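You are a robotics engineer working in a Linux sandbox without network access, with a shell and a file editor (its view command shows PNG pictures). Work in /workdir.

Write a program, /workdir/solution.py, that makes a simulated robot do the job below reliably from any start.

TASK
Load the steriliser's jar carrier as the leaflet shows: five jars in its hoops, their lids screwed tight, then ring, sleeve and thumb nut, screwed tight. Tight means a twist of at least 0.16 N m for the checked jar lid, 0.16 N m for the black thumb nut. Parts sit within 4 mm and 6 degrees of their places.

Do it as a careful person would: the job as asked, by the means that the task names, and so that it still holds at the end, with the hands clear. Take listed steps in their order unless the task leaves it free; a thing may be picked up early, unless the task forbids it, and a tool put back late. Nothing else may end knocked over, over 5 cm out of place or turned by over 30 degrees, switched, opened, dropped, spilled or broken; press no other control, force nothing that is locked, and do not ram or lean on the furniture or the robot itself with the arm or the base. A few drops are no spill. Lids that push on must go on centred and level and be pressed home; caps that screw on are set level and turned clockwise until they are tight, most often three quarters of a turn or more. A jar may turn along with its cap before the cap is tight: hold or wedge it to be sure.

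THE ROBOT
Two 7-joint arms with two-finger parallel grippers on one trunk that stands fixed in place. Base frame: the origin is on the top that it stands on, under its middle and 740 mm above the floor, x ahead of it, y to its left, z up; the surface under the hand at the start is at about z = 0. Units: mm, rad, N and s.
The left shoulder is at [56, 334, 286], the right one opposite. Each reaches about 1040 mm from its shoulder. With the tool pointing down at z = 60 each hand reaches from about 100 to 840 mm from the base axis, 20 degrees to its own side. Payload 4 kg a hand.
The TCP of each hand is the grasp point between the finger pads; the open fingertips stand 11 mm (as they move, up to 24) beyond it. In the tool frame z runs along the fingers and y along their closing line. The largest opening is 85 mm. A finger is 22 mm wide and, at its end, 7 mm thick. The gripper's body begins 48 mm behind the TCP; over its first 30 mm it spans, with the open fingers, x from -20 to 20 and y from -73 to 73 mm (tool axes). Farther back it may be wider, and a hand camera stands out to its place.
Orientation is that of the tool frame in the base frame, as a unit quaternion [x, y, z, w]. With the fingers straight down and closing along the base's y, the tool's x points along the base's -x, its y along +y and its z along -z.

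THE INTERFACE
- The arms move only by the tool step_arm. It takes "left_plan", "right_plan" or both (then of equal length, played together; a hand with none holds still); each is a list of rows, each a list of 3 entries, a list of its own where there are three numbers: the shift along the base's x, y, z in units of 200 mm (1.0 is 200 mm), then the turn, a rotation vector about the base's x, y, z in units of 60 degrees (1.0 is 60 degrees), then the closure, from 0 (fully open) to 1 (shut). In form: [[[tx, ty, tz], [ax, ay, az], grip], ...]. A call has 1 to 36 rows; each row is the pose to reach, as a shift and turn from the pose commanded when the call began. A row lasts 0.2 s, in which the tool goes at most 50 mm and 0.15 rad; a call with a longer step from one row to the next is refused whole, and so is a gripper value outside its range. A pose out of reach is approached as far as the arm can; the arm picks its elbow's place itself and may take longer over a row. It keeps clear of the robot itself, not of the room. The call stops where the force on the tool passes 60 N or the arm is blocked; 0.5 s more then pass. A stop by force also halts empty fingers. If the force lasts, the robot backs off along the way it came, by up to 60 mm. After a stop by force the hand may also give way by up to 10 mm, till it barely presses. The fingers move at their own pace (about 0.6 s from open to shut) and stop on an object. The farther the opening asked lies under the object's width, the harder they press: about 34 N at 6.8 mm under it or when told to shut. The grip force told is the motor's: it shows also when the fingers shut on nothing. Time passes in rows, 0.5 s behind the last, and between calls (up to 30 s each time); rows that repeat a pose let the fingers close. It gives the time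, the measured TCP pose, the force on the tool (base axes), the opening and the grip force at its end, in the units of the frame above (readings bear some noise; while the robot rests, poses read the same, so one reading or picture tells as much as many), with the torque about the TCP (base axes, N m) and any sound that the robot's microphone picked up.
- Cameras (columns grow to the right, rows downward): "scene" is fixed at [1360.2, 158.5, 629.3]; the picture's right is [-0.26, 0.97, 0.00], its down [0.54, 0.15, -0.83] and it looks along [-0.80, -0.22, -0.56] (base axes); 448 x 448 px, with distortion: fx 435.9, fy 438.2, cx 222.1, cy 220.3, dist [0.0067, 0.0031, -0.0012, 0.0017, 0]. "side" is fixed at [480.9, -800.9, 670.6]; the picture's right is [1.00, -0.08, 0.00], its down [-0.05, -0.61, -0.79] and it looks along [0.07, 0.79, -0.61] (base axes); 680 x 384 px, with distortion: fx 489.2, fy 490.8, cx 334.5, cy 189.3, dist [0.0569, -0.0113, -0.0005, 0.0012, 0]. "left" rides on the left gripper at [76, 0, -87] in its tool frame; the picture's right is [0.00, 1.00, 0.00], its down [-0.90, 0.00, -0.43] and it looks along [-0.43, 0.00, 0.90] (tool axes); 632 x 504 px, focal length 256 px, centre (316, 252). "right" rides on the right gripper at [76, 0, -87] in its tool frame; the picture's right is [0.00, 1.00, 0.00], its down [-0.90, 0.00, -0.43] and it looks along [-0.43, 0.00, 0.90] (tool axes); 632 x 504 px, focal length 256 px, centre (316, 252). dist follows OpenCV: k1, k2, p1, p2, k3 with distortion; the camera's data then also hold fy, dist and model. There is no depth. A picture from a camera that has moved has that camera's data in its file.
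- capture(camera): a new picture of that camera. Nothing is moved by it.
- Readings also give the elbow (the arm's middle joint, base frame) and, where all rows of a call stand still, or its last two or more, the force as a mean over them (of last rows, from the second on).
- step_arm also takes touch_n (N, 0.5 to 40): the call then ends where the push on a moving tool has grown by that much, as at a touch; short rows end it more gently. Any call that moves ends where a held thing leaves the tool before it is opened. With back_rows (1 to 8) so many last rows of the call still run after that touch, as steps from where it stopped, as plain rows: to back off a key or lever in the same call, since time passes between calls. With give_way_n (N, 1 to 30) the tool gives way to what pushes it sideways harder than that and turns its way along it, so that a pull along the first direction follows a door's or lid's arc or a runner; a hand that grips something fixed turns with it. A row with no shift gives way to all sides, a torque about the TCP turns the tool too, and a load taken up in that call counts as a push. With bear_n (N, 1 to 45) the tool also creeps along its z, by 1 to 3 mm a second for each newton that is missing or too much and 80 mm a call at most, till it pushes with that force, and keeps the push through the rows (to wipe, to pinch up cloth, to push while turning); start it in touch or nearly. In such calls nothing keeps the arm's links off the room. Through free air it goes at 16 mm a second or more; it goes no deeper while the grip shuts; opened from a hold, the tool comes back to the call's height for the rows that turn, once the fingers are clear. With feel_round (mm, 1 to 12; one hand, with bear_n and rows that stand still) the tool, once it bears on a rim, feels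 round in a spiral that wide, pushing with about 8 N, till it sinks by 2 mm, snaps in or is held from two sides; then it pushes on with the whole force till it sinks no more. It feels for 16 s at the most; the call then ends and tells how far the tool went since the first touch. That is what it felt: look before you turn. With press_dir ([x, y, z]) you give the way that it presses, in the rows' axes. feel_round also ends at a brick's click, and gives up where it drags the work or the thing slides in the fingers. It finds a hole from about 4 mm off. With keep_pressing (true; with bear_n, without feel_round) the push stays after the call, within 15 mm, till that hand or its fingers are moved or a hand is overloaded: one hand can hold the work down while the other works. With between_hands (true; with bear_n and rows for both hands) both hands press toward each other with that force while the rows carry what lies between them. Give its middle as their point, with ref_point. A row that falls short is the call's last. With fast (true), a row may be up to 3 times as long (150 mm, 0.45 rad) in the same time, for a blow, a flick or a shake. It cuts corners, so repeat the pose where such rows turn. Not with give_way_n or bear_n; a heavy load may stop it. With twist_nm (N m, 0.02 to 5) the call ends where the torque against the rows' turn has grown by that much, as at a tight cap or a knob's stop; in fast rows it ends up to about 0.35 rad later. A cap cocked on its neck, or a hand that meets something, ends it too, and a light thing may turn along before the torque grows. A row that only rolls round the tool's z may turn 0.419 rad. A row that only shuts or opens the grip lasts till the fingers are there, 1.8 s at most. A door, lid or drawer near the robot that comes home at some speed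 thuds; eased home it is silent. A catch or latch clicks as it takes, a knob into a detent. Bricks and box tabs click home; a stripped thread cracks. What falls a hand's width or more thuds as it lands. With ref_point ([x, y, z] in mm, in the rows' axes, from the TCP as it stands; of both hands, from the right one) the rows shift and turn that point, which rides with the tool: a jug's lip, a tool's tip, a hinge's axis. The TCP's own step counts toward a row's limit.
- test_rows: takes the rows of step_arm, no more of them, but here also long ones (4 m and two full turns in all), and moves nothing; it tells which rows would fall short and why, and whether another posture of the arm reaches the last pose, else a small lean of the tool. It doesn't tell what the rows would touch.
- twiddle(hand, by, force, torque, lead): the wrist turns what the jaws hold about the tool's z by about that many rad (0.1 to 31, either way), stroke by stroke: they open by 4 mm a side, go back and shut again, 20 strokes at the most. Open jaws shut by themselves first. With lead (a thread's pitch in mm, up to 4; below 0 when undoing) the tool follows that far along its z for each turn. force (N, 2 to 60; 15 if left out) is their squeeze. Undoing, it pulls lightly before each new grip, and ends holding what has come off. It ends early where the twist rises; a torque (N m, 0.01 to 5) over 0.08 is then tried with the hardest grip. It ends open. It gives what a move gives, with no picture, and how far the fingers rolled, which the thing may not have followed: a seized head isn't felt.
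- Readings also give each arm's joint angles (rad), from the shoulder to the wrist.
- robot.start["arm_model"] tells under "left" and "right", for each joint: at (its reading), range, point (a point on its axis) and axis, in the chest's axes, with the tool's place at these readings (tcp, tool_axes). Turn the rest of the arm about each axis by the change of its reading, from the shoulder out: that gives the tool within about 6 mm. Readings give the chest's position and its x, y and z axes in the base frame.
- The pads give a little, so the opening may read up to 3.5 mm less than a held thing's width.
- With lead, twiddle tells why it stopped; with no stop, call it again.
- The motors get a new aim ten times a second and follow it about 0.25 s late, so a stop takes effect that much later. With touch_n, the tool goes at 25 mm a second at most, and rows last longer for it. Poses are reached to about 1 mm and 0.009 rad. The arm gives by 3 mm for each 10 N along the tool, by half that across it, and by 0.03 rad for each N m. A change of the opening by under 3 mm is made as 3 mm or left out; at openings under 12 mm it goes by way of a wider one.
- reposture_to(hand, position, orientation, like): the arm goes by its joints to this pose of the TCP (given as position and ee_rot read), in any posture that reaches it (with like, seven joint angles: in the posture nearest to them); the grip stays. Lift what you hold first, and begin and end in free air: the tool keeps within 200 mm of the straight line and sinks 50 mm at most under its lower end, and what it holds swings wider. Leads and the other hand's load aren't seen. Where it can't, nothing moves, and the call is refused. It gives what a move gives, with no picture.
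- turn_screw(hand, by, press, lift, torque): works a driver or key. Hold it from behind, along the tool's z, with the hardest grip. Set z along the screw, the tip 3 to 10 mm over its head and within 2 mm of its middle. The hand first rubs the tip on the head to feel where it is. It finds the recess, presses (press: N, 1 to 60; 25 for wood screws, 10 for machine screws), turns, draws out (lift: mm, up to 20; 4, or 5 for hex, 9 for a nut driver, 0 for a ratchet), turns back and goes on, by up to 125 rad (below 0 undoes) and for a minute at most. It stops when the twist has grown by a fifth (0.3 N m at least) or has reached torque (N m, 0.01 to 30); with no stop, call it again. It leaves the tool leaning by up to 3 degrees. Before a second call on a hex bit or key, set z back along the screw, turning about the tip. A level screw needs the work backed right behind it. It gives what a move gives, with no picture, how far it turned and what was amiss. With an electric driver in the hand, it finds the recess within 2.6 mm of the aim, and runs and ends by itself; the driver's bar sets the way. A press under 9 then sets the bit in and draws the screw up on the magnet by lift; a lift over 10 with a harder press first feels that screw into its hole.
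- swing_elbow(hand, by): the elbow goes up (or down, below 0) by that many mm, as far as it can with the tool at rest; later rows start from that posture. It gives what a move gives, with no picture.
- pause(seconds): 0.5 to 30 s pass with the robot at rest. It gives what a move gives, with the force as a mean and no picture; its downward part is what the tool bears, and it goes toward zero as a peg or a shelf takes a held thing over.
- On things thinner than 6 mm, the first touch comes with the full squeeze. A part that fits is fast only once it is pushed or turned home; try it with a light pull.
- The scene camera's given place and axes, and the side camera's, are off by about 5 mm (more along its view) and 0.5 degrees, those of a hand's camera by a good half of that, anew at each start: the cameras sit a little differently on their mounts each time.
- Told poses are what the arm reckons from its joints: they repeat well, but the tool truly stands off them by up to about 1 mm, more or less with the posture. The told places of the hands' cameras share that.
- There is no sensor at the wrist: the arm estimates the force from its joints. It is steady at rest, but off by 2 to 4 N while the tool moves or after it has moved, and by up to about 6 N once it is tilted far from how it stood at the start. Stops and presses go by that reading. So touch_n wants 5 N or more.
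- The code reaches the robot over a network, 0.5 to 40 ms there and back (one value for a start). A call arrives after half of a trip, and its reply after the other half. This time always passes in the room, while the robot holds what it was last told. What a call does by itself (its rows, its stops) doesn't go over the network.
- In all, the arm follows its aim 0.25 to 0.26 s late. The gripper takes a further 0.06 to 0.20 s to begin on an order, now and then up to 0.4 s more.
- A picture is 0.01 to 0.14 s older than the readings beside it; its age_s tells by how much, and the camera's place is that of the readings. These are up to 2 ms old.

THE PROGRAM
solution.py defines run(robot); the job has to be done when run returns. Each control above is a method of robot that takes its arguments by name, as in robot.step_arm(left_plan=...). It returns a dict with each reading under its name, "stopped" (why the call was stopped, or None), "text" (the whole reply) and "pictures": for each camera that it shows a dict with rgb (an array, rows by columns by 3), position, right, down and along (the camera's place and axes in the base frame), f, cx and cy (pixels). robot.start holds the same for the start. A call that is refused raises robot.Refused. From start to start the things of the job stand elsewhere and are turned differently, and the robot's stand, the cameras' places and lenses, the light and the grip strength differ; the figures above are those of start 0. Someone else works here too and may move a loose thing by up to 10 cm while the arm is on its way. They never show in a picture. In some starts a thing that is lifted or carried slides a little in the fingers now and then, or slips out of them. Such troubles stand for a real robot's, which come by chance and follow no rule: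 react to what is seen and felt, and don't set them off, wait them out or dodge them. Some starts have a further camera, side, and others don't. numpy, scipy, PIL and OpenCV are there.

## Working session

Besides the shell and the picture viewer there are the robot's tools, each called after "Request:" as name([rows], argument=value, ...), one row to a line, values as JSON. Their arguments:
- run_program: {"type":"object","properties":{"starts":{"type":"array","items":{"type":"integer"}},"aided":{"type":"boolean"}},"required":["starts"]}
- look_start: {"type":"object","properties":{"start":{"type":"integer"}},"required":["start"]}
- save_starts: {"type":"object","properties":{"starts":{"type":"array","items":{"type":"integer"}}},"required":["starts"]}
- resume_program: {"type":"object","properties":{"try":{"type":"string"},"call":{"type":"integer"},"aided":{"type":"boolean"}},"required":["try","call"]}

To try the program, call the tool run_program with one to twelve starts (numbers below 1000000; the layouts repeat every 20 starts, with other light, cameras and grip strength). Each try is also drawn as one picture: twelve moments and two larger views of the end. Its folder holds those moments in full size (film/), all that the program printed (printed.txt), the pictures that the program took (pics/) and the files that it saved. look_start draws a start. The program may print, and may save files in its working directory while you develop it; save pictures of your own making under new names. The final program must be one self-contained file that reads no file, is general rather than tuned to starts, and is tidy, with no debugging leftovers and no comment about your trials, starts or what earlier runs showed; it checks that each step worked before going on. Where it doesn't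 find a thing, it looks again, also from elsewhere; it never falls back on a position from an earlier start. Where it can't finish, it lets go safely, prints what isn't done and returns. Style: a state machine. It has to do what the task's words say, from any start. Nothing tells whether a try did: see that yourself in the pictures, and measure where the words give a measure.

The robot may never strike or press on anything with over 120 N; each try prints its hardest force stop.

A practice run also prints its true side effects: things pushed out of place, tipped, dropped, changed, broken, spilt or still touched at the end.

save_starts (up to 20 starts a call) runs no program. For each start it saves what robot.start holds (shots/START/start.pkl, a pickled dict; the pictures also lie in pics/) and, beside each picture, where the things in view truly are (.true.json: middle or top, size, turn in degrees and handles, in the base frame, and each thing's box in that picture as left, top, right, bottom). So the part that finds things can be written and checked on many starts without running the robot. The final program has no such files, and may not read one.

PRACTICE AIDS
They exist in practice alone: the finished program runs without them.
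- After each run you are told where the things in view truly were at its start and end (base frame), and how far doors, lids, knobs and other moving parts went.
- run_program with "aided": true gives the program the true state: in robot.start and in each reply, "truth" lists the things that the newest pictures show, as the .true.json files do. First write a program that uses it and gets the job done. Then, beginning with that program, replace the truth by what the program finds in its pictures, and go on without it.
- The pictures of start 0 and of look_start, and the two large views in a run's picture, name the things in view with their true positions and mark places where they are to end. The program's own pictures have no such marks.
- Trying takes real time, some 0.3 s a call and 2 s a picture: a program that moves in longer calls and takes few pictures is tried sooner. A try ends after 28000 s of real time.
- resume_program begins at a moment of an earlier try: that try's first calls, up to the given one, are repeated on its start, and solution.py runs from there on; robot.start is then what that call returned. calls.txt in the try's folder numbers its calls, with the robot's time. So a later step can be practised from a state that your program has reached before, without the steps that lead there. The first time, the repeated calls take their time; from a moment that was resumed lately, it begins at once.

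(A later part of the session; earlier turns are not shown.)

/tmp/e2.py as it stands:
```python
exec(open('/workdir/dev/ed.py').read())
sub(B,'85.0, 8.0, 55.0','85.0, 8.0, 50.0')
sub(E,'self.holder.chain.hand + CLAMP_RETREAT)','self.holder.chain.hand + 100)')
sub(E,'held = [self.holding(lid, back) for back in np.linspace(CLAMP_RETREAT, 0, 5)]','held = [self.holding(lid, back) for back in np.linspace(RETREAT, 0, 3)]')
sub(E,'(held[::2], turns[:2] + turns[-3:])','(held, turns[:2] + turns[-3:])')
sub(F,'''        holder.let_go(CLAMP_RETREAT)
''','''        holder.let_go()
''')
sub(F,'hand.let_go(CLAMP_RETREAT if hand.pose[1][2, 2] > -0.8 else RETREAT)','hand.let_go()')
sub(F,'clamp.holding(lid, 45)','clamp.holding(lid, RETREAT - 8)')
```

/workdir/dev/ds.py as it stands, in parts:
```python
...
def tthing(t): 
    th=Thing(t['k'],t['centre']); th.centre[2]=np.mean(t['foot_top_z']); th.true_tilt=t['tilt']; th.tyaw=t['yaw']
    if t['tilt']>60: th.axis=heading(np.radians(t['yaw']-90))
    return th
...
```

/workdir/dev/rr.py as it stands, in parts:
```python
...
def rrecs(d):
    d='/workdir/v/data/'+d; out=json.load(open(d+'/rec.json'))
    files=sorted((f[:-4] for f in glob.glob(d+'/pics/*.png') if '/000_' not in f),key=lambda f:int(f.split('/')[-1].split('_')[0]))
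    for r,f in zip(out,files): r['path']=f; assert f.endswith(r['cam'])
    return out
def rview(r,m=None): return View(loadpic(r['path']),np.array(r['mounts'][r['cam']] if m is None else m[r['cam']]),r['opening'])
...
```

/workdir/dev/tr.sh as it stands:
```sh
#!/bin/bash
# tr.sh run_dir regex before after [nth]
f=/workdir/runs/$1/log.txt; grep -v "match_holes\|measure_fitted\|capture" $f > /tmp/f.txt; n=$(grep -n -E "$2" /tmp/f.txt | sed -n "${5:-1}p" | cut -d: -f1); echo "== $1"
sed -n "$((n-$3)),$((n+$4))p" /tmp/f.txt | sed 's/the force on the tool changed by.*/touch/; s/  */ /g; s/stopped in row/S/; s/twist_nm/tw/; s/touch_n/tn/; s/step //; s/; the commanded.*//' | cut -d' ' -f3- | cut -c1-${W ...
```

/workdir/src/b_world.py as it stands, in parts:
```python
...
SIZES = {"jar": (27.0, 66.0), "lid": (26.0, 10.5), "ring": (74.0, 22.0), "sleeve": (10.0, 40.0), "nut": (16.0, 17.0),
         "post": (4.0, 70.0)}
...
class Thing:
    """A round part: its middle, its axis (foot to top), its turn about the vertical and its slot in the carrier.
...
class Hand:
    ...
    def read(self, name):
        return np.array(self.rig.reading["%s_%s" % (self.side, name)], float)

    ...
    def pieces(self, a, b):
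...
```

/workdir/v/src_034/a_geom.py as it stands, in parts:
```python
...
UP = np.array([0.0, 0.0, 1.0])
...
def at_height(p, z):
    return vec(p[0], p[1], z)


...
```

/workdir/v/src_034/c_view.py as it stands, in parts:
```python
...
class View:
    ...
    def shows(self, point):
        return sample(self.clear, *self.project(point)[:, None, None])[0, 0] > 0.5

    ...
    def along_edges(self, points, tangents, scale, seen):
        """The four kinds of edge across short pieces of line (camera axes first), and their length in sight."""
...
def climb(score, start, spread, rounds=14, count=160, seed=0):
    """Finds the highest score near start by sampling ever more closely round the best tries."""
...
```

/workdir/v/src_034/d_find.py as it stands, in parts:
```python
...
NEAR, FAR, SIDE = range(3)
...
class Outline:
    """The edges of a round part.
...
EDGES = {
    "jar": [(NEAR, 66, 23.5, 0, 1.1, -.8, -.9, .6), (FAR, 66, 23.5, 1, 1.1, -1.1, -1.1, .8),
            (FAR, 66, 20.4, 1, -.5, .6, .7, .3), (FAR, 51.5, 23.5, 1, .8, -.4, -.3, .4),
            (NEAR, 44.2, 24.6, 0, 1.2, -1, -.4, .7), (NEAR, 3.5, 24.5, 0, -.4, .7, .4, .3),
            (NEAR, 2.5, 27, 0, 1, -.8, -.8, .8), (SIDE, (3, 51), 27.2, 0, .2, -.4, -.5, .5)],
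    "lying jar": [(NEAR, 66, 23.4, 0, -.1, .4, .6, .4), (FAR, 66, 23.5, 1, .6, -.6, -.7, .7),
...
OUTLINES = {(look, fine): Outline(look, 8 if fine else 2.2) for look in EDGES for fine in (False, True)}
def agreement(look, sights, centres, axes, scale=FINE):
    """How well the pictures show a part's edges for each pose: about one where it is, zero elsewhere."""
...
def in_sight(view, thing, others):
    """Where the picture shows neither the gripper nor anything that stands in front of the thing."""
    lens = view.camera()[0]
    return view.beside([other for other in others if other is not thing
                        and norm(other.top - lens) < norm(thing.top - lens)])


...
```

```bash
cd /workdir; cat dev/rr.py; cat dev/ds.py | head -30; cat dev/reg2.py; cat dev/e2.py | head -50; cat dev/mk.sh dev/final.sh dev/par.sh; nproc
```

```text
exec(open('/workdir/dev/ds.py').read())
def rrecs(d):
    d='/workdir/v/data/'+d; out=json.load(open(d+'/rec.json'))
    files=sorted((f[:-4] for f in glob.glob(d+'/pics/*.png') if '/000_' not in f),key=lambda f:int(f.split('/')[-1].split('_')[0]))
    for r,f in zip(out,files): r['path']=f; assert f.endswith(r['cam'])
    return out
def rview(r,m=None): return View(loadpic(r['path']),np.array(r['mounts'][r['cam']] if m is None else m[r['cam']]),r['opening'])
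def rworld(r):
    w=World()
    for t in r['things']: th=Thing(t['kind'],t['centre'],t['axis'],t['spin'],t['slot']); th.twist=0.5*t['tight']; w.things.append(th)
    for k in 'carrier','board','leaflet': setattr(w,k,r[k] and Flat(*r[k]))

    if w.board: w.pegs=[w.board.to_base((320,10,0))]
    return w
exec(open('/workdir/dev/lib.py').read())
def mounts(s): return pickle.load(open('/workdir/v/mount%d.pkl'%s,'rb'))
def tthing(t): 
    th=Thing(t['k'],t['centre']); th.centre[2]=np.mean(t['foot_top_z']); th.true_tilt=t['tilt']; th.tyaw=t['yaw']
    if t['tilt']>60: th.axis=heading(np.radians(t['yaw']-90))
    return th
def close(s,kind=None):
    R=recs(s); M=mounts(s)
    for a,b in zip(R,R[1:]):
        if a['t']=='far' and b['t']=='near' and kind in (None,a['tag'][1]):
            c=[t for t in b['truth']+a['truth'] if t['k']==a['tag'][1]]
            t=min(c,key=lambda t:gap(t['centre'],a['tag'][2]))
            yield tthing(t),[View(loadpic(r['path']),M[r['cam']],85) for r in (a,b)],b['truth']
# regression of whole surveys on recorded runs
exec(open('/workdir/dev/reg.py').read().split('pl=[];n=0')[0])
for d in RUNS[int(sys.argv[1])::2]:
    R=rrecs(d); groups=[]
    for i,r in enumerate(R):
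        if r['state']=='survey':
            if groups and groups[-1][-1]==i-1 and not (R[i-1]['pose'][2] if 'pose' in R[i-1] else rview(R[i-1]).told[0][2]-87)<225<rview(r).told[0][2]-87: groups[-1].append(i)
            else: groups.append([i])
    for g in groups:
        if g[-1]+1>=len(R): continue
        after=R[g[-1]+1]; first=g[0]==0; w=rworld(after if first else R[g[0]]); t0=time.time()
        T={}
        for i in g:
            for t in R[i]['truth']: T[t['k'],tuple(np.round(vec(*t['centre'][:2])/6))]=t
        T=list(T.values()); vs=[rview(R[i],after['mounts']) for i in g]
        try:
            if not first:
                locate_carrier(w,vs[:-2]); track_carrier(w,vs[-2:]); read_carrier(w,vs[-2:])
            find_parts(w,vs[:6] if first else vs)
        except Trouble as e: print(d,g[0],'TROUBLE',e); continue
        c=[t for t in T if t['k']=='carrier'][-1]; bad=[]
        for th in w.things:
            t,e=near(T,th)
            if t is None or norm(e)>5 or abs(min(np.degrees(th.tilt),180-np.degrees(th.tilt))-min(t['tilt'],180-t['tilt']))>7: bad.append('%s err %s %s'%(th,e,t and t['tilt']))
        print(d[-2:],g[0],len(g),'carrier %.1f'%gap(c['centre'],w.carrier.centre),'things',len(w.things),'%.0fs'%(time.time()-t0),*bad,flush=True)
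# refine true poses with all views, then accumulate responses around each edge
exec(open('/workdir/dev/ds.py').read())
PF='/workdir/v/poses_%d.pkl'
I=np.eye(3); DZ=np.arange(-2,2.1,0.5); DR=np.arange(-1.5,1.6,0.25)
for s in map(int,sys.argv[1:]):
    R=[r for r in recs(s) if r['cam'] in('left','right')]; M=mounts(s); V=[View(loadpic(r['path']),M[r['cam']],85) for r in R]
    P=pickle.load(open(PF%s,'rb')) if os.path.exists(PF%s) else {}
    things={}
    for r,v in zip(R,V):
        for t in r['truth']:
            if t['k'] in SIZES:
                key=(t['k'],*t['centre']); e=things.setdefault(key,[tthing(t),[]])
                e[1].append((v,[tthing(o) for o in r['truth'] if o is not t and o['k'] in SIZES]))
    acc={}
    for key,(t,vs) in things.items():
        vs.sort(key=lambda a:norm(a[0].camera()[0]-t.centre))
        S=[(v,in_sight(v,t,o)) for v,o in vs]
        S=[(v,m) for v,m in S if sample(m,*v.project(t.centre)[:,None,None])[0,0]>0.5][:10]
        if not S: continue
        if t.true_tilt>1:
            if t.true_tilt>60: pass
            elif key in P: t.centre,t.axis=P[key][:2]
            else:
                a=np.radians(np.arange(0,360,4)); tl=np.radians(t.true_tilt); ax=np.column_stack([np.sin(tl)*np.cos(a),np.sin(tl)*np.sin(a),np.cos(tl)+0*a])
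                t.axis=ax[agreement(t.kind,S[:5],np.tile(t.centre,(90,1)),ax).argmax()]
            f,sc=fit(t,S[:5],freedom(I*0.7,np.array(across(t.axis))*0.02),rounds=8,count=64)
        else: f,sc=fit(t,S[:5],freedom(I[:2]*0.8),rounds=6,count=48)
        P[key]=(f.centre,f.axis,sc,t.true_tilt,t.look)
        for j,(arc,z,r,end,*w) in enumerate(EDGES[t.look]):
            EDGES['x '+t.kind]=[(arc,z,r,end,1,0,0,0)]; o=Outline('x '+t.kind,4); n0=o.table.shape[1]; o.table=np.tile(o.table,len(DZ)*len(DR)); o.table[0]+=np.repeat(DZ,n0*len(DR)); o.table[1]+=np.tile(np.repeat(DR,n0),len(DZ))
            for v,m in S:
                p,tg=o.pieces(v,f.centre[None],f.axis[None]); n=len(DZ)*len(DR)
                ff,l=v.along_edges(p.reshape(3,n,-1),tg.reshape(3,n,-1),0.7,m)
                a=acc.setdefault((t.look,j),np.zeros((5,n))); a[:4]+=(np.array(ff)*l).sum(-1); a[4]+=l.sum(-1)
    pickle.dump(P,open(PF%s,'wb')); pickle.dump(acc,open('/workdir/v/acc_%d.pkl'%s,'wb'))
#!/bin/bash
cd /workdir; cat src/*.py dev/log.py $@ > solution.py; python3 -m pyflakes solution.py 2>/dev/null | head; python3 -c "import ast;ast.parse(open('/workdir/solution.py').read())"; wc -l solution.py
#!/bin/bash
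cd /workdir; cat src/*.py > solution.py; python3 -c "import ast;ast.parse(open('/workdir/solution.py').read())"; awk 'length>120' solution.py; wc -l solution.py; md5sum solution.py
#!/bin/bash
export OMP_NUM_THREADS=1 OPENBLAS_NUM_THREADS=1
python3 $1 $(seq 20 29) > /tmp/a.txt 2>&1 & python3 $1 $(seq 30 39) > /tmp/b.txt 2>&1; wait; cat /tmp/a.txt /tmp/b.txt | sed 's/  */ /g'
2
```

```bash
cd /workdir; cat > dev/ov1.py <<'E'
exec(open('/workdir/dev/rr.py').read())
np.set_printoptions(precision=1,suppress=True,linewidth=220)
Z=np.arange(-1,12.1,1.0); RR=np.arange(22,28.1,0.5); acc={}; cnt=0
for d in sys.argv[1:]:
  for r in rrecs(d):
    for t in r['truth']:
        if t['k']=='lid' and t['tilt']>170:
            v=rview(r); th=Thing('lid',at_height(t['centre'],np.mean(t['foot_top_z'])),-UP)
            if not v.shows(th.centre): continue
            oth=[tthing(o) for o in r['truth'] if o is not t and o['k'] in SIZES]; m=in_sight(v,th,oth)
            EDGES['x lid']=[(NEAR,0,26,0,0,1,-.5,.5),(FAR,0,26,0,0,1,-.5,.5)]; OUTLINES['x lid',True]=Outline('x lid',8)
            best,val=climb(lambda q:agreement('x lid',[(v,m)],th.centre+np.pad(q,((0,0),(0,1))),np.tile(-UP,(len(q),1))),(0,0),(1,1),6,48)
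            if val<0.5: continue
            th.centre[:2]+=best; cnt+=1
            for arc in NEAR,FAR:
                EDGES['x lid']=[(arc,0,0,0,1,0,0,0)]
                for i,z in enumerate(Z):
                    for j,rad in enumerate(RR):
                        EDGES['x lid']=[(arc,z,rad,0,1,0,0,0)]; o=Outline('x lid',6)
                        ff,l=v.along_edges(*o.pieces(v,th.centre[None],th.axis[None]),0.7,m)
                        a=acc.setdefault(arc,np.zeros((5,len(Z),len(RR)))); a[:4,i,j]+=(np.array(ff)*l).sum((1,2)); a[4,i,j]+=l.sum()
print(cnt,RR)
for arc in acc:
    a=acc[arc]
    for k in range(4):
        print('arc',arc,'ch',k)
        for i,z in enumerate(Z):
            if z in(0,2,4,6,8,9,10,11): print('%3d'%z,a[k,i]/a[4,i])
E
python3 dev/ov1.py 035_start204
```

```text
0 [22.  22.5 23.  23.5 24.  24.5 25.  25.5 26.  26.5 27.  27.5 28. ]
```

```bash
cd /workdir; python3 - <<'E'
import json
R=json.load(open('v/data/035_start204/rec.json'))
seen=set()
for r in R:
    for t in r['truth']:
        if t['k']=='lid' and t['tilt']>20:
            k=(tuple(t['centre']),t['tilt'])
            if k not in seen: seen.add(k); print(r['n'],t)
E
```

```text
190 {'name': 'checked jar lid', 'centre': [286.0, -96.0, 17.0], 'size': [52.0, 52.0, 10.0], 'yaw': -137.0, 'tilt': 180, 'foot_top_z': [12.0, 23.0], 'k': 'lid'}
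419 {'name': 'checked jar lid', 'centre': [370.0, 14.0, 118.0], 'size': [52.0, 52.0, 10.0], 'yaw': 57.0, 'tilt': 118, 'foot_top_z': [89.0, 147.0], 'k': 'lid'}
425 {'name': 'checked jar lid', 'centre': [673.0, 319.0, 5.0], 'size': [52.0, 52.0, 10.0], 'yaw': 39.0, 'tilt': 180, 'foot_top_z': [0.0, 11.0], 'k': 'lid'}
```

```bash
cd /workdir; sed -i 's/(NEAR,0,26,0,0,1,-.5,.5),(FAR,0,26,0,0,1,-.5,.5)/(NEAR,0,26,0,0,-1,.5,.5),(FAR,0,26,0,0,-1,.5,.5)/' dev/ov1.py; python3 dev/ov1.py 035_start204
```

```text
93 [22.  22.5 23.  23.5 24.  24.5 25.  25.5 26.  26.5 27.  27.5 28. ]
arc 0 ch 0
  0 [ 0.  -0.  -0.2 -0.4 -0.6 -0.7 -0.6 -0.4 -0.1  0.3  0.5  0.5  0.5]
  2 [-0.2 -0.3 -0.4 -0.5 -0.5 -0.5 -0.2  0.1  0.4  0.5  0.6  0.6  0.5]
  4 [-0.3 -0.4 -0.4 -0.4 -0.2 -0.   0.2  0.5  0.6  0.7  0.6  0.5  0.5]
  6 [-0.3 -0.3 -0.2 -0.   0.2  0.4  0.5  0.6  0.6  0.6  0.5  0.4  0.4]
  8 [-0.1  0.   0.1  0.3  0.4  0.5  0.6  0.5  0.5  0.4  0.4  0.3  0.3]
  9 [0.  0.1 0.3 0.4 0.5 0.5 0.5 0.5 0.4 0.4 0.3 0.3 0.3]
 10 [0.1 0.2 0.3 0.4 0.5 0.5 0.5 0.4 0.4 0.3 0.3 0.3 0.3]
 11 [0.2 0.3 0.4 0.5 0.5 0.5 0.4 0.4 0.3 0.3 0.3 0.3 0.3]
arc 0 ch 1
  0 [-0.2 -0.2 -0.2 -0.2 -0.3 -0.5 -0.8 -1.  -1.2 -1.3 -1.2 -1.  -0.8]
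  2 [-0.1 -0.2 -0.3 -0.4 -0.6 -0.9 -1.1 -1.2 -1.3 -1.2 -1.  -0.8 -0.6]
  4 [-0.2 -0.3 -0.5 -0.7 -0.9 -1.1 -1.3 -1.3 -1.2 -1.  -0.8 -0.6 -0.5]
  6 [-0.4 -0.5 -0.7 -1.  -1.1 -1.2 -1.2 -1.1 -1.  -0.8 -0.6 -0.5 -0.3]
  8 [-0.6 -0.8 -0.9 -1.1 -1.1 -1.1 -1.  -0.9 -0.8 -0.6 -0.5 -0.3 -0.2]
  9 [-0.7 -0.8 -1.  -1.  -1.1 -1.  -0.9 -0.8 -0.7 -0.5 -0.4 -0.3 -0.2]
 10 [-0.7 -0.8 -0.9 -1.  -1.  -0.9 -0.8 -0.7 -0.6 -0.5 -0.3 -0.2 -0.2]
 11 [-0.7 -0.8 -0.9 -0.9 -0.9 -0.8 -0.7 -0.6 -0.5 -0.4 -0.3 -0.2 -0.1]
arc 0 ch 2
  0 [0.2 0.3 0.4 0.6 0.7 0.9 1.  1.  1.  0.8 0.7 0.6 0.5]
  2 [0.3 0.4 0.6 0.7 0.9 1.1 1.1 1.  0.9 0.7 0.6 0.5 0.5]
  4 [0.5 0.6 0.8 1.  1.1 1.1 1.  0.8 0.7 0.6 0.5 0.5 0.4]
  6 [0.7 0.8 1.  1.  1.  0.9 0.8 0.6 0.6 0.5 0.5 0.5 0.4]
  8 [0.8 0.9 0.9 0.9 0.8 0.7 0.6 0.6 0.6 0.5 0.5 0.4 0.3]
  9 [0.8 0.9 0.9 0.8 0.7 0.6 0.6 0.6 0.6 0.5 0.5 0.4 0.3]
 10 [0.8 0.8 0.8 0.7 0.7 0.6 0.6 0.6 0.6 0.5 0.4 0.3 0.3]
 11 [0.8 0.8 0.7 0.7 0.6 0.6 0.6 0.6 0.5 0.5 0.4 0.3 0.2]
arc 0 ch 3
  0 [0.2 0.3 0.3 0.4 0.5 0.5 0.5 0.6 0.6 0.6 0.6 0.5 0.4]
  2 [0.3 0.3 0.4 0.4 0.5 0.5 0.6 0.7 0.7 0.7 0.5 0.4 0.3]
  4 [0.3 0.4 0.4 0.5 0.5 0.6 0.7 0.7 0.7 0.6 0.4 0.3 0.2]
  6 [0.4 0.4 0.5 0.6 0.6 0.7 0.7 0.7 0.5 0.4 0.3 0.2 0.1]
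  8 [0.4 0.5 0.6 0.6 0.7 0.7 0.6 0.5 0.4 0.3 0.2 0.1 0.1]
  9 [0.5 0.5 0.6 0.6 0.6 0.6 0.5 0.4 0.3 0.2 0.2 0.1 0.1]
 10 [0.5 0.5 0.6 0.6 0.6 0.5 0.4 0.3 0.3 0.2 0.1 0.1 0.1]
 11 [0.5 0.5 0.5 0.5 0.5 0.4 0.4 0.3 0.2 0.2 0.1 0.1 0.1]
arc 1 ch 0
  0 [-0.4 -0.2  0.1  0.5  0.8  1.   1.1  1.   0.8  0.6  0.5  0.4  0.3]
  2 [-0.6 -0.5 -0.3 -0.1  0.2  0.5  0.7  0.8  0.8  0.8  0.7  0.6  0.5]
  4 [-0.5 -0.5 -0.5 -0.4 -0.2 -0.   0.2  0.4  0.5  0.6  0.6  0.6  0.6]
  6 [-0.4 -0.4 -0.4 -0.4 -0.4 -0.3 -0.2 -0.1  0.1  0.2  0.3  0.4  0.5]
  8 [-0.4 -0.3 -0.3 -0.3 -0.3 -0.3 -0.3 -0.2 -0.2 -0.1 -0.   0.1  0.2]
  9 [-0.4 -0.3 -0.3 -0.2 -0.2 -0.2 -0.2 -0.2 -0.2 -0.2 -0.1 -0.   0.1]
 10 [-0.4 -0.3 -0.3 -0.2 -0.2 -0.2 -0.2 -0.2 -0.2 -0.2 -0.2 -0.1 -0. ]
 11 [-0.5 -0.4 -0.3 -0.2 -0.2 -0.2 -0.2 -0.2 -0.2 -0.2 -0.2 -0.1 -0.1]
arc 1 ch 1
  0 [ 0.4  0.4  0.2 -0.1 -0.4 -0.7 -1.  -1.1 -1.2 -1.2 -1.1 -1.1 -1. ]
  2 [ 0.3  0.4  0.4  0.2 -0.  -0.3 -0.5 -0.8 -0.9 -1.1 -1.1 -1.1 -1.1]
  4 [ 0.   0.2  0.3  0.3  0.2  0.  -0.2 -0.4 -0.6 -0.8 -0.9 -1.  -1. ]
  6 [-0.2 -0.1  0.   0.1  0.2  0.2  0.1 -0.1 -0.3 -0.4 -0.6 -0.7 -0.8]
  8 [-0.2 -0.2 -0.2 -0.2 -0.1 -0.  -0.  -0.  -0.1 -0.2 -0.3 -0.4 -0.5]
  9 [-0.2 -0.2 -0.2 -0.2 -0.2 -0.2 -0.1 -0.1 -0.1 -0.2 -0.3 -0.3 -0.4]
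 10 [-0.2 -0.2 -0.2 -0.2 -0.2 -0.2 -0.2 -0.2 -0.2 -0.2 -0.2 -0.3 -0.3]
 11 [-0.1 -0.1 -0.2 -0.2 -0.2 -0.3 -0.3 -0.3 -0.3 -0.3 -0.3 -0.3 -0.3]
arc 1 ch 2
  0 [-0.   0.1  0.2  0.4  0.6  0.8  0.9  1.   1.   1.   1.   0.9  0.9]
  2 [-0.1 -0.1 -0.   0.1  0.3  0.4  0.6  0.8  1.   1.   1.   1.   0.9]
  4 [-0.1 -0.1 -0.1 -0.1  0.   0.1  0.3  0.5  0.7  0.8  0.9  1.   0.9]
  6 [-0.1 -0.1 -0.1 -0.1 -0.   0.   0.1  0.2  0.3  0.5  0.6  0.7  0.8]
  8 [-0.1 -0.1 -0.  -0.  -0.   0.   0.1  0.1  0.2  0.3  0.4  0.4  0.5]
  9 [-0.  -0.  -0.  -0.   0.   0.   0.1  0.1  0.2  0.2  0.3  0.3  0.4]
 10 [-0.  -0.  -0.   0.   0.   0.1  0.1  0.1  0.2  0.2  0.2  0.3  0.3]
 11 [-0.  -0.   0.   0.   0.   0.1  0.1  0.1  0.2  0.2  0.2  0.2  0.3]
arc 1 ch 3
  0 [0.3 0.4 0.4 0.4 0.5 0.6 0.7 0.7 0.7 0.7 0.6 0.5 0.4]
  2 [0.3 0.4 0.4 0.4 0.4 0.4 0.5 0.5 0.6 0.7 0.7 0.6 0.5]
  4 [0.2 0.3 0.4 0.4 0.4 0.4 0.4 0.4 0.5 0.5 0.6 0.6 0.6]
  6 [0.1 0.2 0.2 0.3 0.4 0.4 0.5 0.5 0.5 0.4 0.5 0.5 0.5]
  8 [0.1 0.1 0.1 0.2 0.2 0.3 0.4 0.4 0.5 0.5 0.5 0.4 0.4]
  9 [0.1 0.1 0.1 0.2 0.2 0.3 0.3 0.4 0.4 0.5 0.5 0.5 0.4]
 10 [0.1 0.1 0.1 0.1 0.2 0.2 0.3 0.3 0.4 0.4 0.5 0.5 0.4]
 11 [0.1 0.1 0.1 0.1 0.2 0.2 0.2 0.3 0.3 0.4 0.4 0.4 0.4]
```

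```bash
cd /workdir; W=170 dev/tr.sh 035_start201 "TROUBLE insert" 6 14 1;  W=170 dev/tr.sh 035_start201 "TROUBLE insert" 3 8 2; W=170 dev/tr.sh 035_start202 "fingertips do not" 8 2 1
```

```text
== 035_start201
#335 r t590 [539.9 -124.5 34.3] yaw 120 tilt 0.0 Fz -3.7 Tz -0.05 w 66.6 0.1 tn=10 
#336 r t591 [539.9 -124.5 34.4] yaw 120 tilt 0.0 Fz -3.4 Tz -0.06 w 51.8 27.4 tw=2 
STATE carry 
#338 r t595 [487.3 105.5 120.9] yaw 165 tilt 0.1 Fz -0.8 Tz -0.16 w 51.8 26.9 
STATE insert 
measure_held lid at (487.1, 105.6, 106.8), tilted 0 deg v0.58 d[-0.6 -0.0 -3.0] err[0.1 -0.4 -0.7] tilt0
TROUBLE insert the lid has shifted in the fingers 
STATE recover 
STATE set_down 
#340 r t598 [487.2 105.4 98.9] yaw 165 tilt 0.1 Fz 0.1 Tz -0.04 w 51.8 26.8 tn=6 S 6 (right hand): touch
#341 r t599 [487.2 105.3 98.8] yaw 165 tilt 0.1 Fz -0.6 Tz -0.03 w 62.7 0.2 tw=2 
#342 r t600 [486.9 105.8 149.5] yaw 165 tilt 0.2 Fz -0.8 Tz -0.16 w 62.7 0.0 tw=2 
STATE survey 
#343 repo r t602 [477.2 154.5 240.3] yaw 160 tilt 0.2 Fz -1.9 Tz -0.07 w 62.7 0.0 
#345 r t603 [449.5 74.8 239.9] yaw 160 tilt 0.2 Fz -2.2 Tz -0.22 w 62.7 0.0 
#347 repo r t608 [434.2 -292.3 319.8] yaw -151 tilt 7.8 Fz -0.8 Tz 0.03 w 62.7 0.1 
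#349 repo r t618 [572.3 -299.7 320.2] yaw 34 tilt 9.9 Fz -2.2 Tz -0.04 w 62.7 0.0 
#351 repo r t621 [500.1 -97.2 319.8] yaw 105 tilt 0.0 Fz -1.5 Tz -0.03 w 62.7 0.1 
#353 repo r t625 [299.6 -500.0 409.5] yaw 34 tilt 0.2 Fz -1.3 Tz -0.04 w 62.7 0.1 DQ 0.16 
#354 repo l t632 [385.0 287.2 320.0] yaw 157 tilt 7.9 Fz -0.5 Tz 0.2 w 63.4 0.1 
#356 repo l t640 [583.1 303.2 320.5] yaw -36 tilt 11.9 Fz -0.7 Tz 0.02 w 63.4 0.0 
== 035_start201
#420 l t742 [598.9 49.1 121.6] yaw 30 tilt 0.3 Fz -3.0 Tz -0.16 w 51.8 30.2 
STATE insert 
measure_held lid at (599.7, 49.5, 100.1), tilted 1 deg v0.62 d[-0.6 0.0 4.4] err[1.7 0.5 -1.4] tilt0
TROUBLE insert the lid has shifted in the fingers 
STATE recover 
#422 l t746 [679.8 329.9 56.5] yaw 30 tilt 0.8 Fz 0.1 Tz 0.03 w 51.8 29.8 
STATE set_down 
#423 l t748 [680.5 329.5 37.5] yaw 30 tilt 0.9 Fz 1.4 Tz 0.14 w 51.8 29.3 tn=6 S 7 (left hand): touch
#424 l t749 [680.4 329.5 37.4] yaw 30 tilt 0.9 Fz 0.6 Tz 0.14 w 62.7 0.2 tw=2 
#425 l t750 [679.5 329.0 87.5] yaw 30 tilt 0.9 Fz 0.7 Tz -0.22 w 62.7 0.0 tw=2 
STATE survey 
#426 repo l t753 [642.2 360.5 240.2] yaw 80 tilt 0.2 Fz 0.7 Tz 0.07 w 62.7 0.0 
== 035_start202
#275 l t425 [548.0 -6.9 100.8] yaw 45 tilt 0.2 Fz 0.1 Tz -0.07 w 51.7 30.1 tw=2 
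#276 l t425 [548.2 -7.0 100.8] yaw 45 tilt 0.1 Fz 4.9 Tz -0.08 w 51.7 30.3 tw=2 
#277 l t428 [549.2 -7.3 99.7] yaw -24 tilt 0.4 Fz 5.6 Tz 0.03 w 51.7 30.3 tw=0.6 
#278 l t429 [549.2 -7.2 99.7] yaw -24 tilt 0.2 Fz 1.3 Tz 0.0 w 60.8 0.2 tw=2 
#279 l t430 [548.3 -6.7 120.9] yaw -24 tilt 0.1 Fz 1.0 Tz 0.04 w 60.8 0.1 tw=2 
#280 l t431 [548.4 -6.6 120.9] yaw -24 tilt 0.1 Fz 1.3 Tz 0.05 w 31.7 0.0 tw=2 
#281 l t433 [549.2 -7.2 111.2] yaw -24 tilt 0.1 Fz 6.2 Tz 0.02 w 32.0 0.7 tn=6 
#282 l t434 [548.1 -6.0 121.3] yaw -24 tilt 0.0 Fz -0.2 Tz -0.1 w 31.7 0.2 tw=2 
TROUBLE screw_lid the fingertips do not find the lid 
STATE recover 
#283 l t435 [548.1 -6.3 171.6] yaw -24 tilt 0.0 Fz 2.0 Tz -0.05 w 31.7 0.0 tw=2 
```

```bash
cd /workdir; sed -i 's/(NEAR,0,26,0,0,-1,.5,.5),(FAR,0,26,0,0,-1,.5,.5)/(NEAR,10.4,26,0,0,-1,.5,.5),(FAR,0,26,0,0,-1,.5,.5),(SIDE,(0,10.5),26.2,0,0,1,-.5,.5)/; s/if not v.shows(th.centre): continue/if not v.shows(th.centre) or angle_between(v.camera()[0]-th.centre,UP)<0.25: continue/; s/in(0,2,4,6,8,9,10,11)/in((0,2,9,10,11) if arc==NEAR else (0,1,8,9,10))/; s/RR=np.arange(22,28.1,0.5)/RR=np.arange(22.5,28.1,0.5)/' dev/ov1.py; python3 dev/ov1.py 035_start204
```

```text
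87 [22.5 23.  23.5 24.  24.5 25.  25.5 26.  26.5 27.  27.5 28. ]
arc 0 ch 0
  0 [ 0.1  0.2  0.4  0.4  0.4  0.2 -0.  -0.4 -0.6 -0.8 -0.7 -0.5]
  2 [ 0.2  0.3  0.3  0.3  0.1 -0.2 -0.5 -0.7 -0.8 -0.8 -0.5 -0.2]
  9 [-0.2 -0.2 -0.4 -0.5 -0.5 -0.4 -0.1  0.2  0.6  0.8  0.8  0.8]
 10 [-0.2 -0.3 -0.4 -0.4 -0.4 -0.2  0.1  0.5  0.7  0.8  0.8  0.7]
 11 [-0.2 -0.3 -0.3 -0.3 -0.2  0.1  0.4  0.6  0.8  0.8  0.7  0.6]
arc 0 ch 1
  0 [ 0.1 -0.  -0.2 -0.4 -0.6 -0.6 -0.6 -0.6 -0.5 -0.5 -0.6 -0.8]
  2 [-0.1 -0.2 -0.4 -0.5 -0.5 -0.5 -0.4 -0.4 -0.5 -0.7 -0.9 -1. ]
  9 [-0.2 -0.3 -0.4 -0.5 -0.6 -0.9 -1.1 -1.3 -1.4 -1.3 -1.1 -0.9]
 10 [-0.3 -0.3 -0.4 -0.6 -0.8 -1.  -1.2 -1.3 -1.3 -1.2 -1.  -0.8]
 11 [-0.3 -0.4 -0.6 -0.7 -1.  -1.2 -1.3 -1.3 -1.2 -1.  -0.8 -0.6]
arc 0 ch 2
  0 [0.1 0.1 0.2 0.2 0.2 0.3 0.5 0.6 0.8 0.9 0.9 0.8]
  2 [0.1 0.1 0.2 0.2 0.3 0.5 0.6 0.8 0.9 0.9 0.9 0.8]
  9 [0.4 0.5 0.7 0.8 1.  1.1 1.2 1.1 0.9 0.7 0.6 0.5]
 10 [0.5 0.6 0.8 1.  1.1 1.2 1.1 0.9 0.8 0.6 0.5 0.5]
 11 [0.6 0.7 0.9 1.  1.1 1.1 1.  0.8 0.6 0.5 0.5 0.5]
arc 0 ch 3
  0 [0.1 0.1 0.2 0.2 0.3 0.3 0.3 0.3 0.4 0.5 0.6 0.6]
  2 [0.1 0.2 0.2 0.3 0.3 0.3 0.4 0.5 0.5 0.6 0.6 0.6]
  9 [0.3 0.3 0.4 0.4 0.4 0.5 0.6 0.7 0.8 0.7 0.6 0.5]
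 10 [0.3 0.3 0.4 0.4 0.5 0.6 0.7 0.8 0.8 0.7 0.5 0.4]
 11 [0.3 0.4 0.4 0.5 0.5 0.6 0.7 0.8 0.7 0.6 0.4 0.3]
arc 1 ch 0
  0 [ 0.8  1.   1.1  1.1  1.   0.8  0.6  0.3  0.2  0.  -0.   0. ]
  1 [0.6 0.9 1.1 1.1 1.1 0.9 0.7 0.5 0.3 0.1 0.1 0. ]
  8 [-0.6 -0.6 -0.5 -0.3  0.   0.3  0.5  0.7  0.7  0.7  0.6  0.6]
  9 [-0.6 -0.6 -0.5 -0.4 -0.2  0.1  0.3  0.5  0.6  0.6  0.6  0.5]
 10 [-0.5 -0.5 -0.5 -0.5 -0.4 -0.2  0.   0.2  0.4  0.5  0.5  0.5]
arc 1 ch 1
  0 [-0.4 -0.7 -0.9 -1.  -1.1 -1.1 -1.1 -1.1 -1.1 -1.  -0.9 -0.8]
  1 [-0.2 -0.5 -0.7 -0.9 -1.  -1.1 -1.1 -1.1 -1.1 -1.1 -1.  -0.9]
  8 [ 0.3  0.4  0.4  0.2  0.  -0.2 -0.4 -0.6 -0.8 -0.9 -0.9 -0.9]
  9 [ 0.1  0.3  0.3  0.3  0.1 -0.1 -0.3 -0.5 -0.6 -0.7 -0.8 -0.9]
 10 [-0.1  0.1  0.2  0.3  0.2  0.1 -0.1 -0.4 -0.5 -0.6 -0.7 -0.8]
arc 1 ch 2
  0 [0.7 0.8 0.8 0.9 0.9 1.  1.  1.1 1.  1.  0.9 0.7]
  1 [0.6 0.7 0.8 0.8 0.9 0.9 1.  1.1 1.1 1.  0.9 0.8]
  8 [-0.2 -0.2 -0.1 -0.1  0.1  0.3  0.5  0.6  0.8  0.8  0.9  0.9]
  9 [-0.2 -0.2 -0.2 -0.1 -0.   0.1  0.3  0.5  0.6  0.8  0.8  0.8]
 10 [-0.1 -0.1 -0.1 -0.1 -0.1  0.   0.2  0.3  0.5  0.6  0.7  0.8]
arc 1 ch 3
  0 [0.5 0.6 0.6 0.6 0.6 0.6 0.5 0.5 0.5 0.4 0.3 0.3]
  1 [0.5 0.5 0.6 0.7 0.7 0.6 0.6 0.5 0.5 0.5 0.4 0.3]
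  8 [0.3 0.3 0.4 0.3 0.3 0.4 0.5 0.6 0.6 0.6 0.6 0.6]
  9 [0.2 0.3 0.4 0.4 0.4 0.4 0.4 0.5 0.6 0.6 0.6 0.6]
 10 [0.2 0.2 0.3 0.4 0.4 0.4 0.4 0.4 0.5 0.5 0.6 0.6]
```

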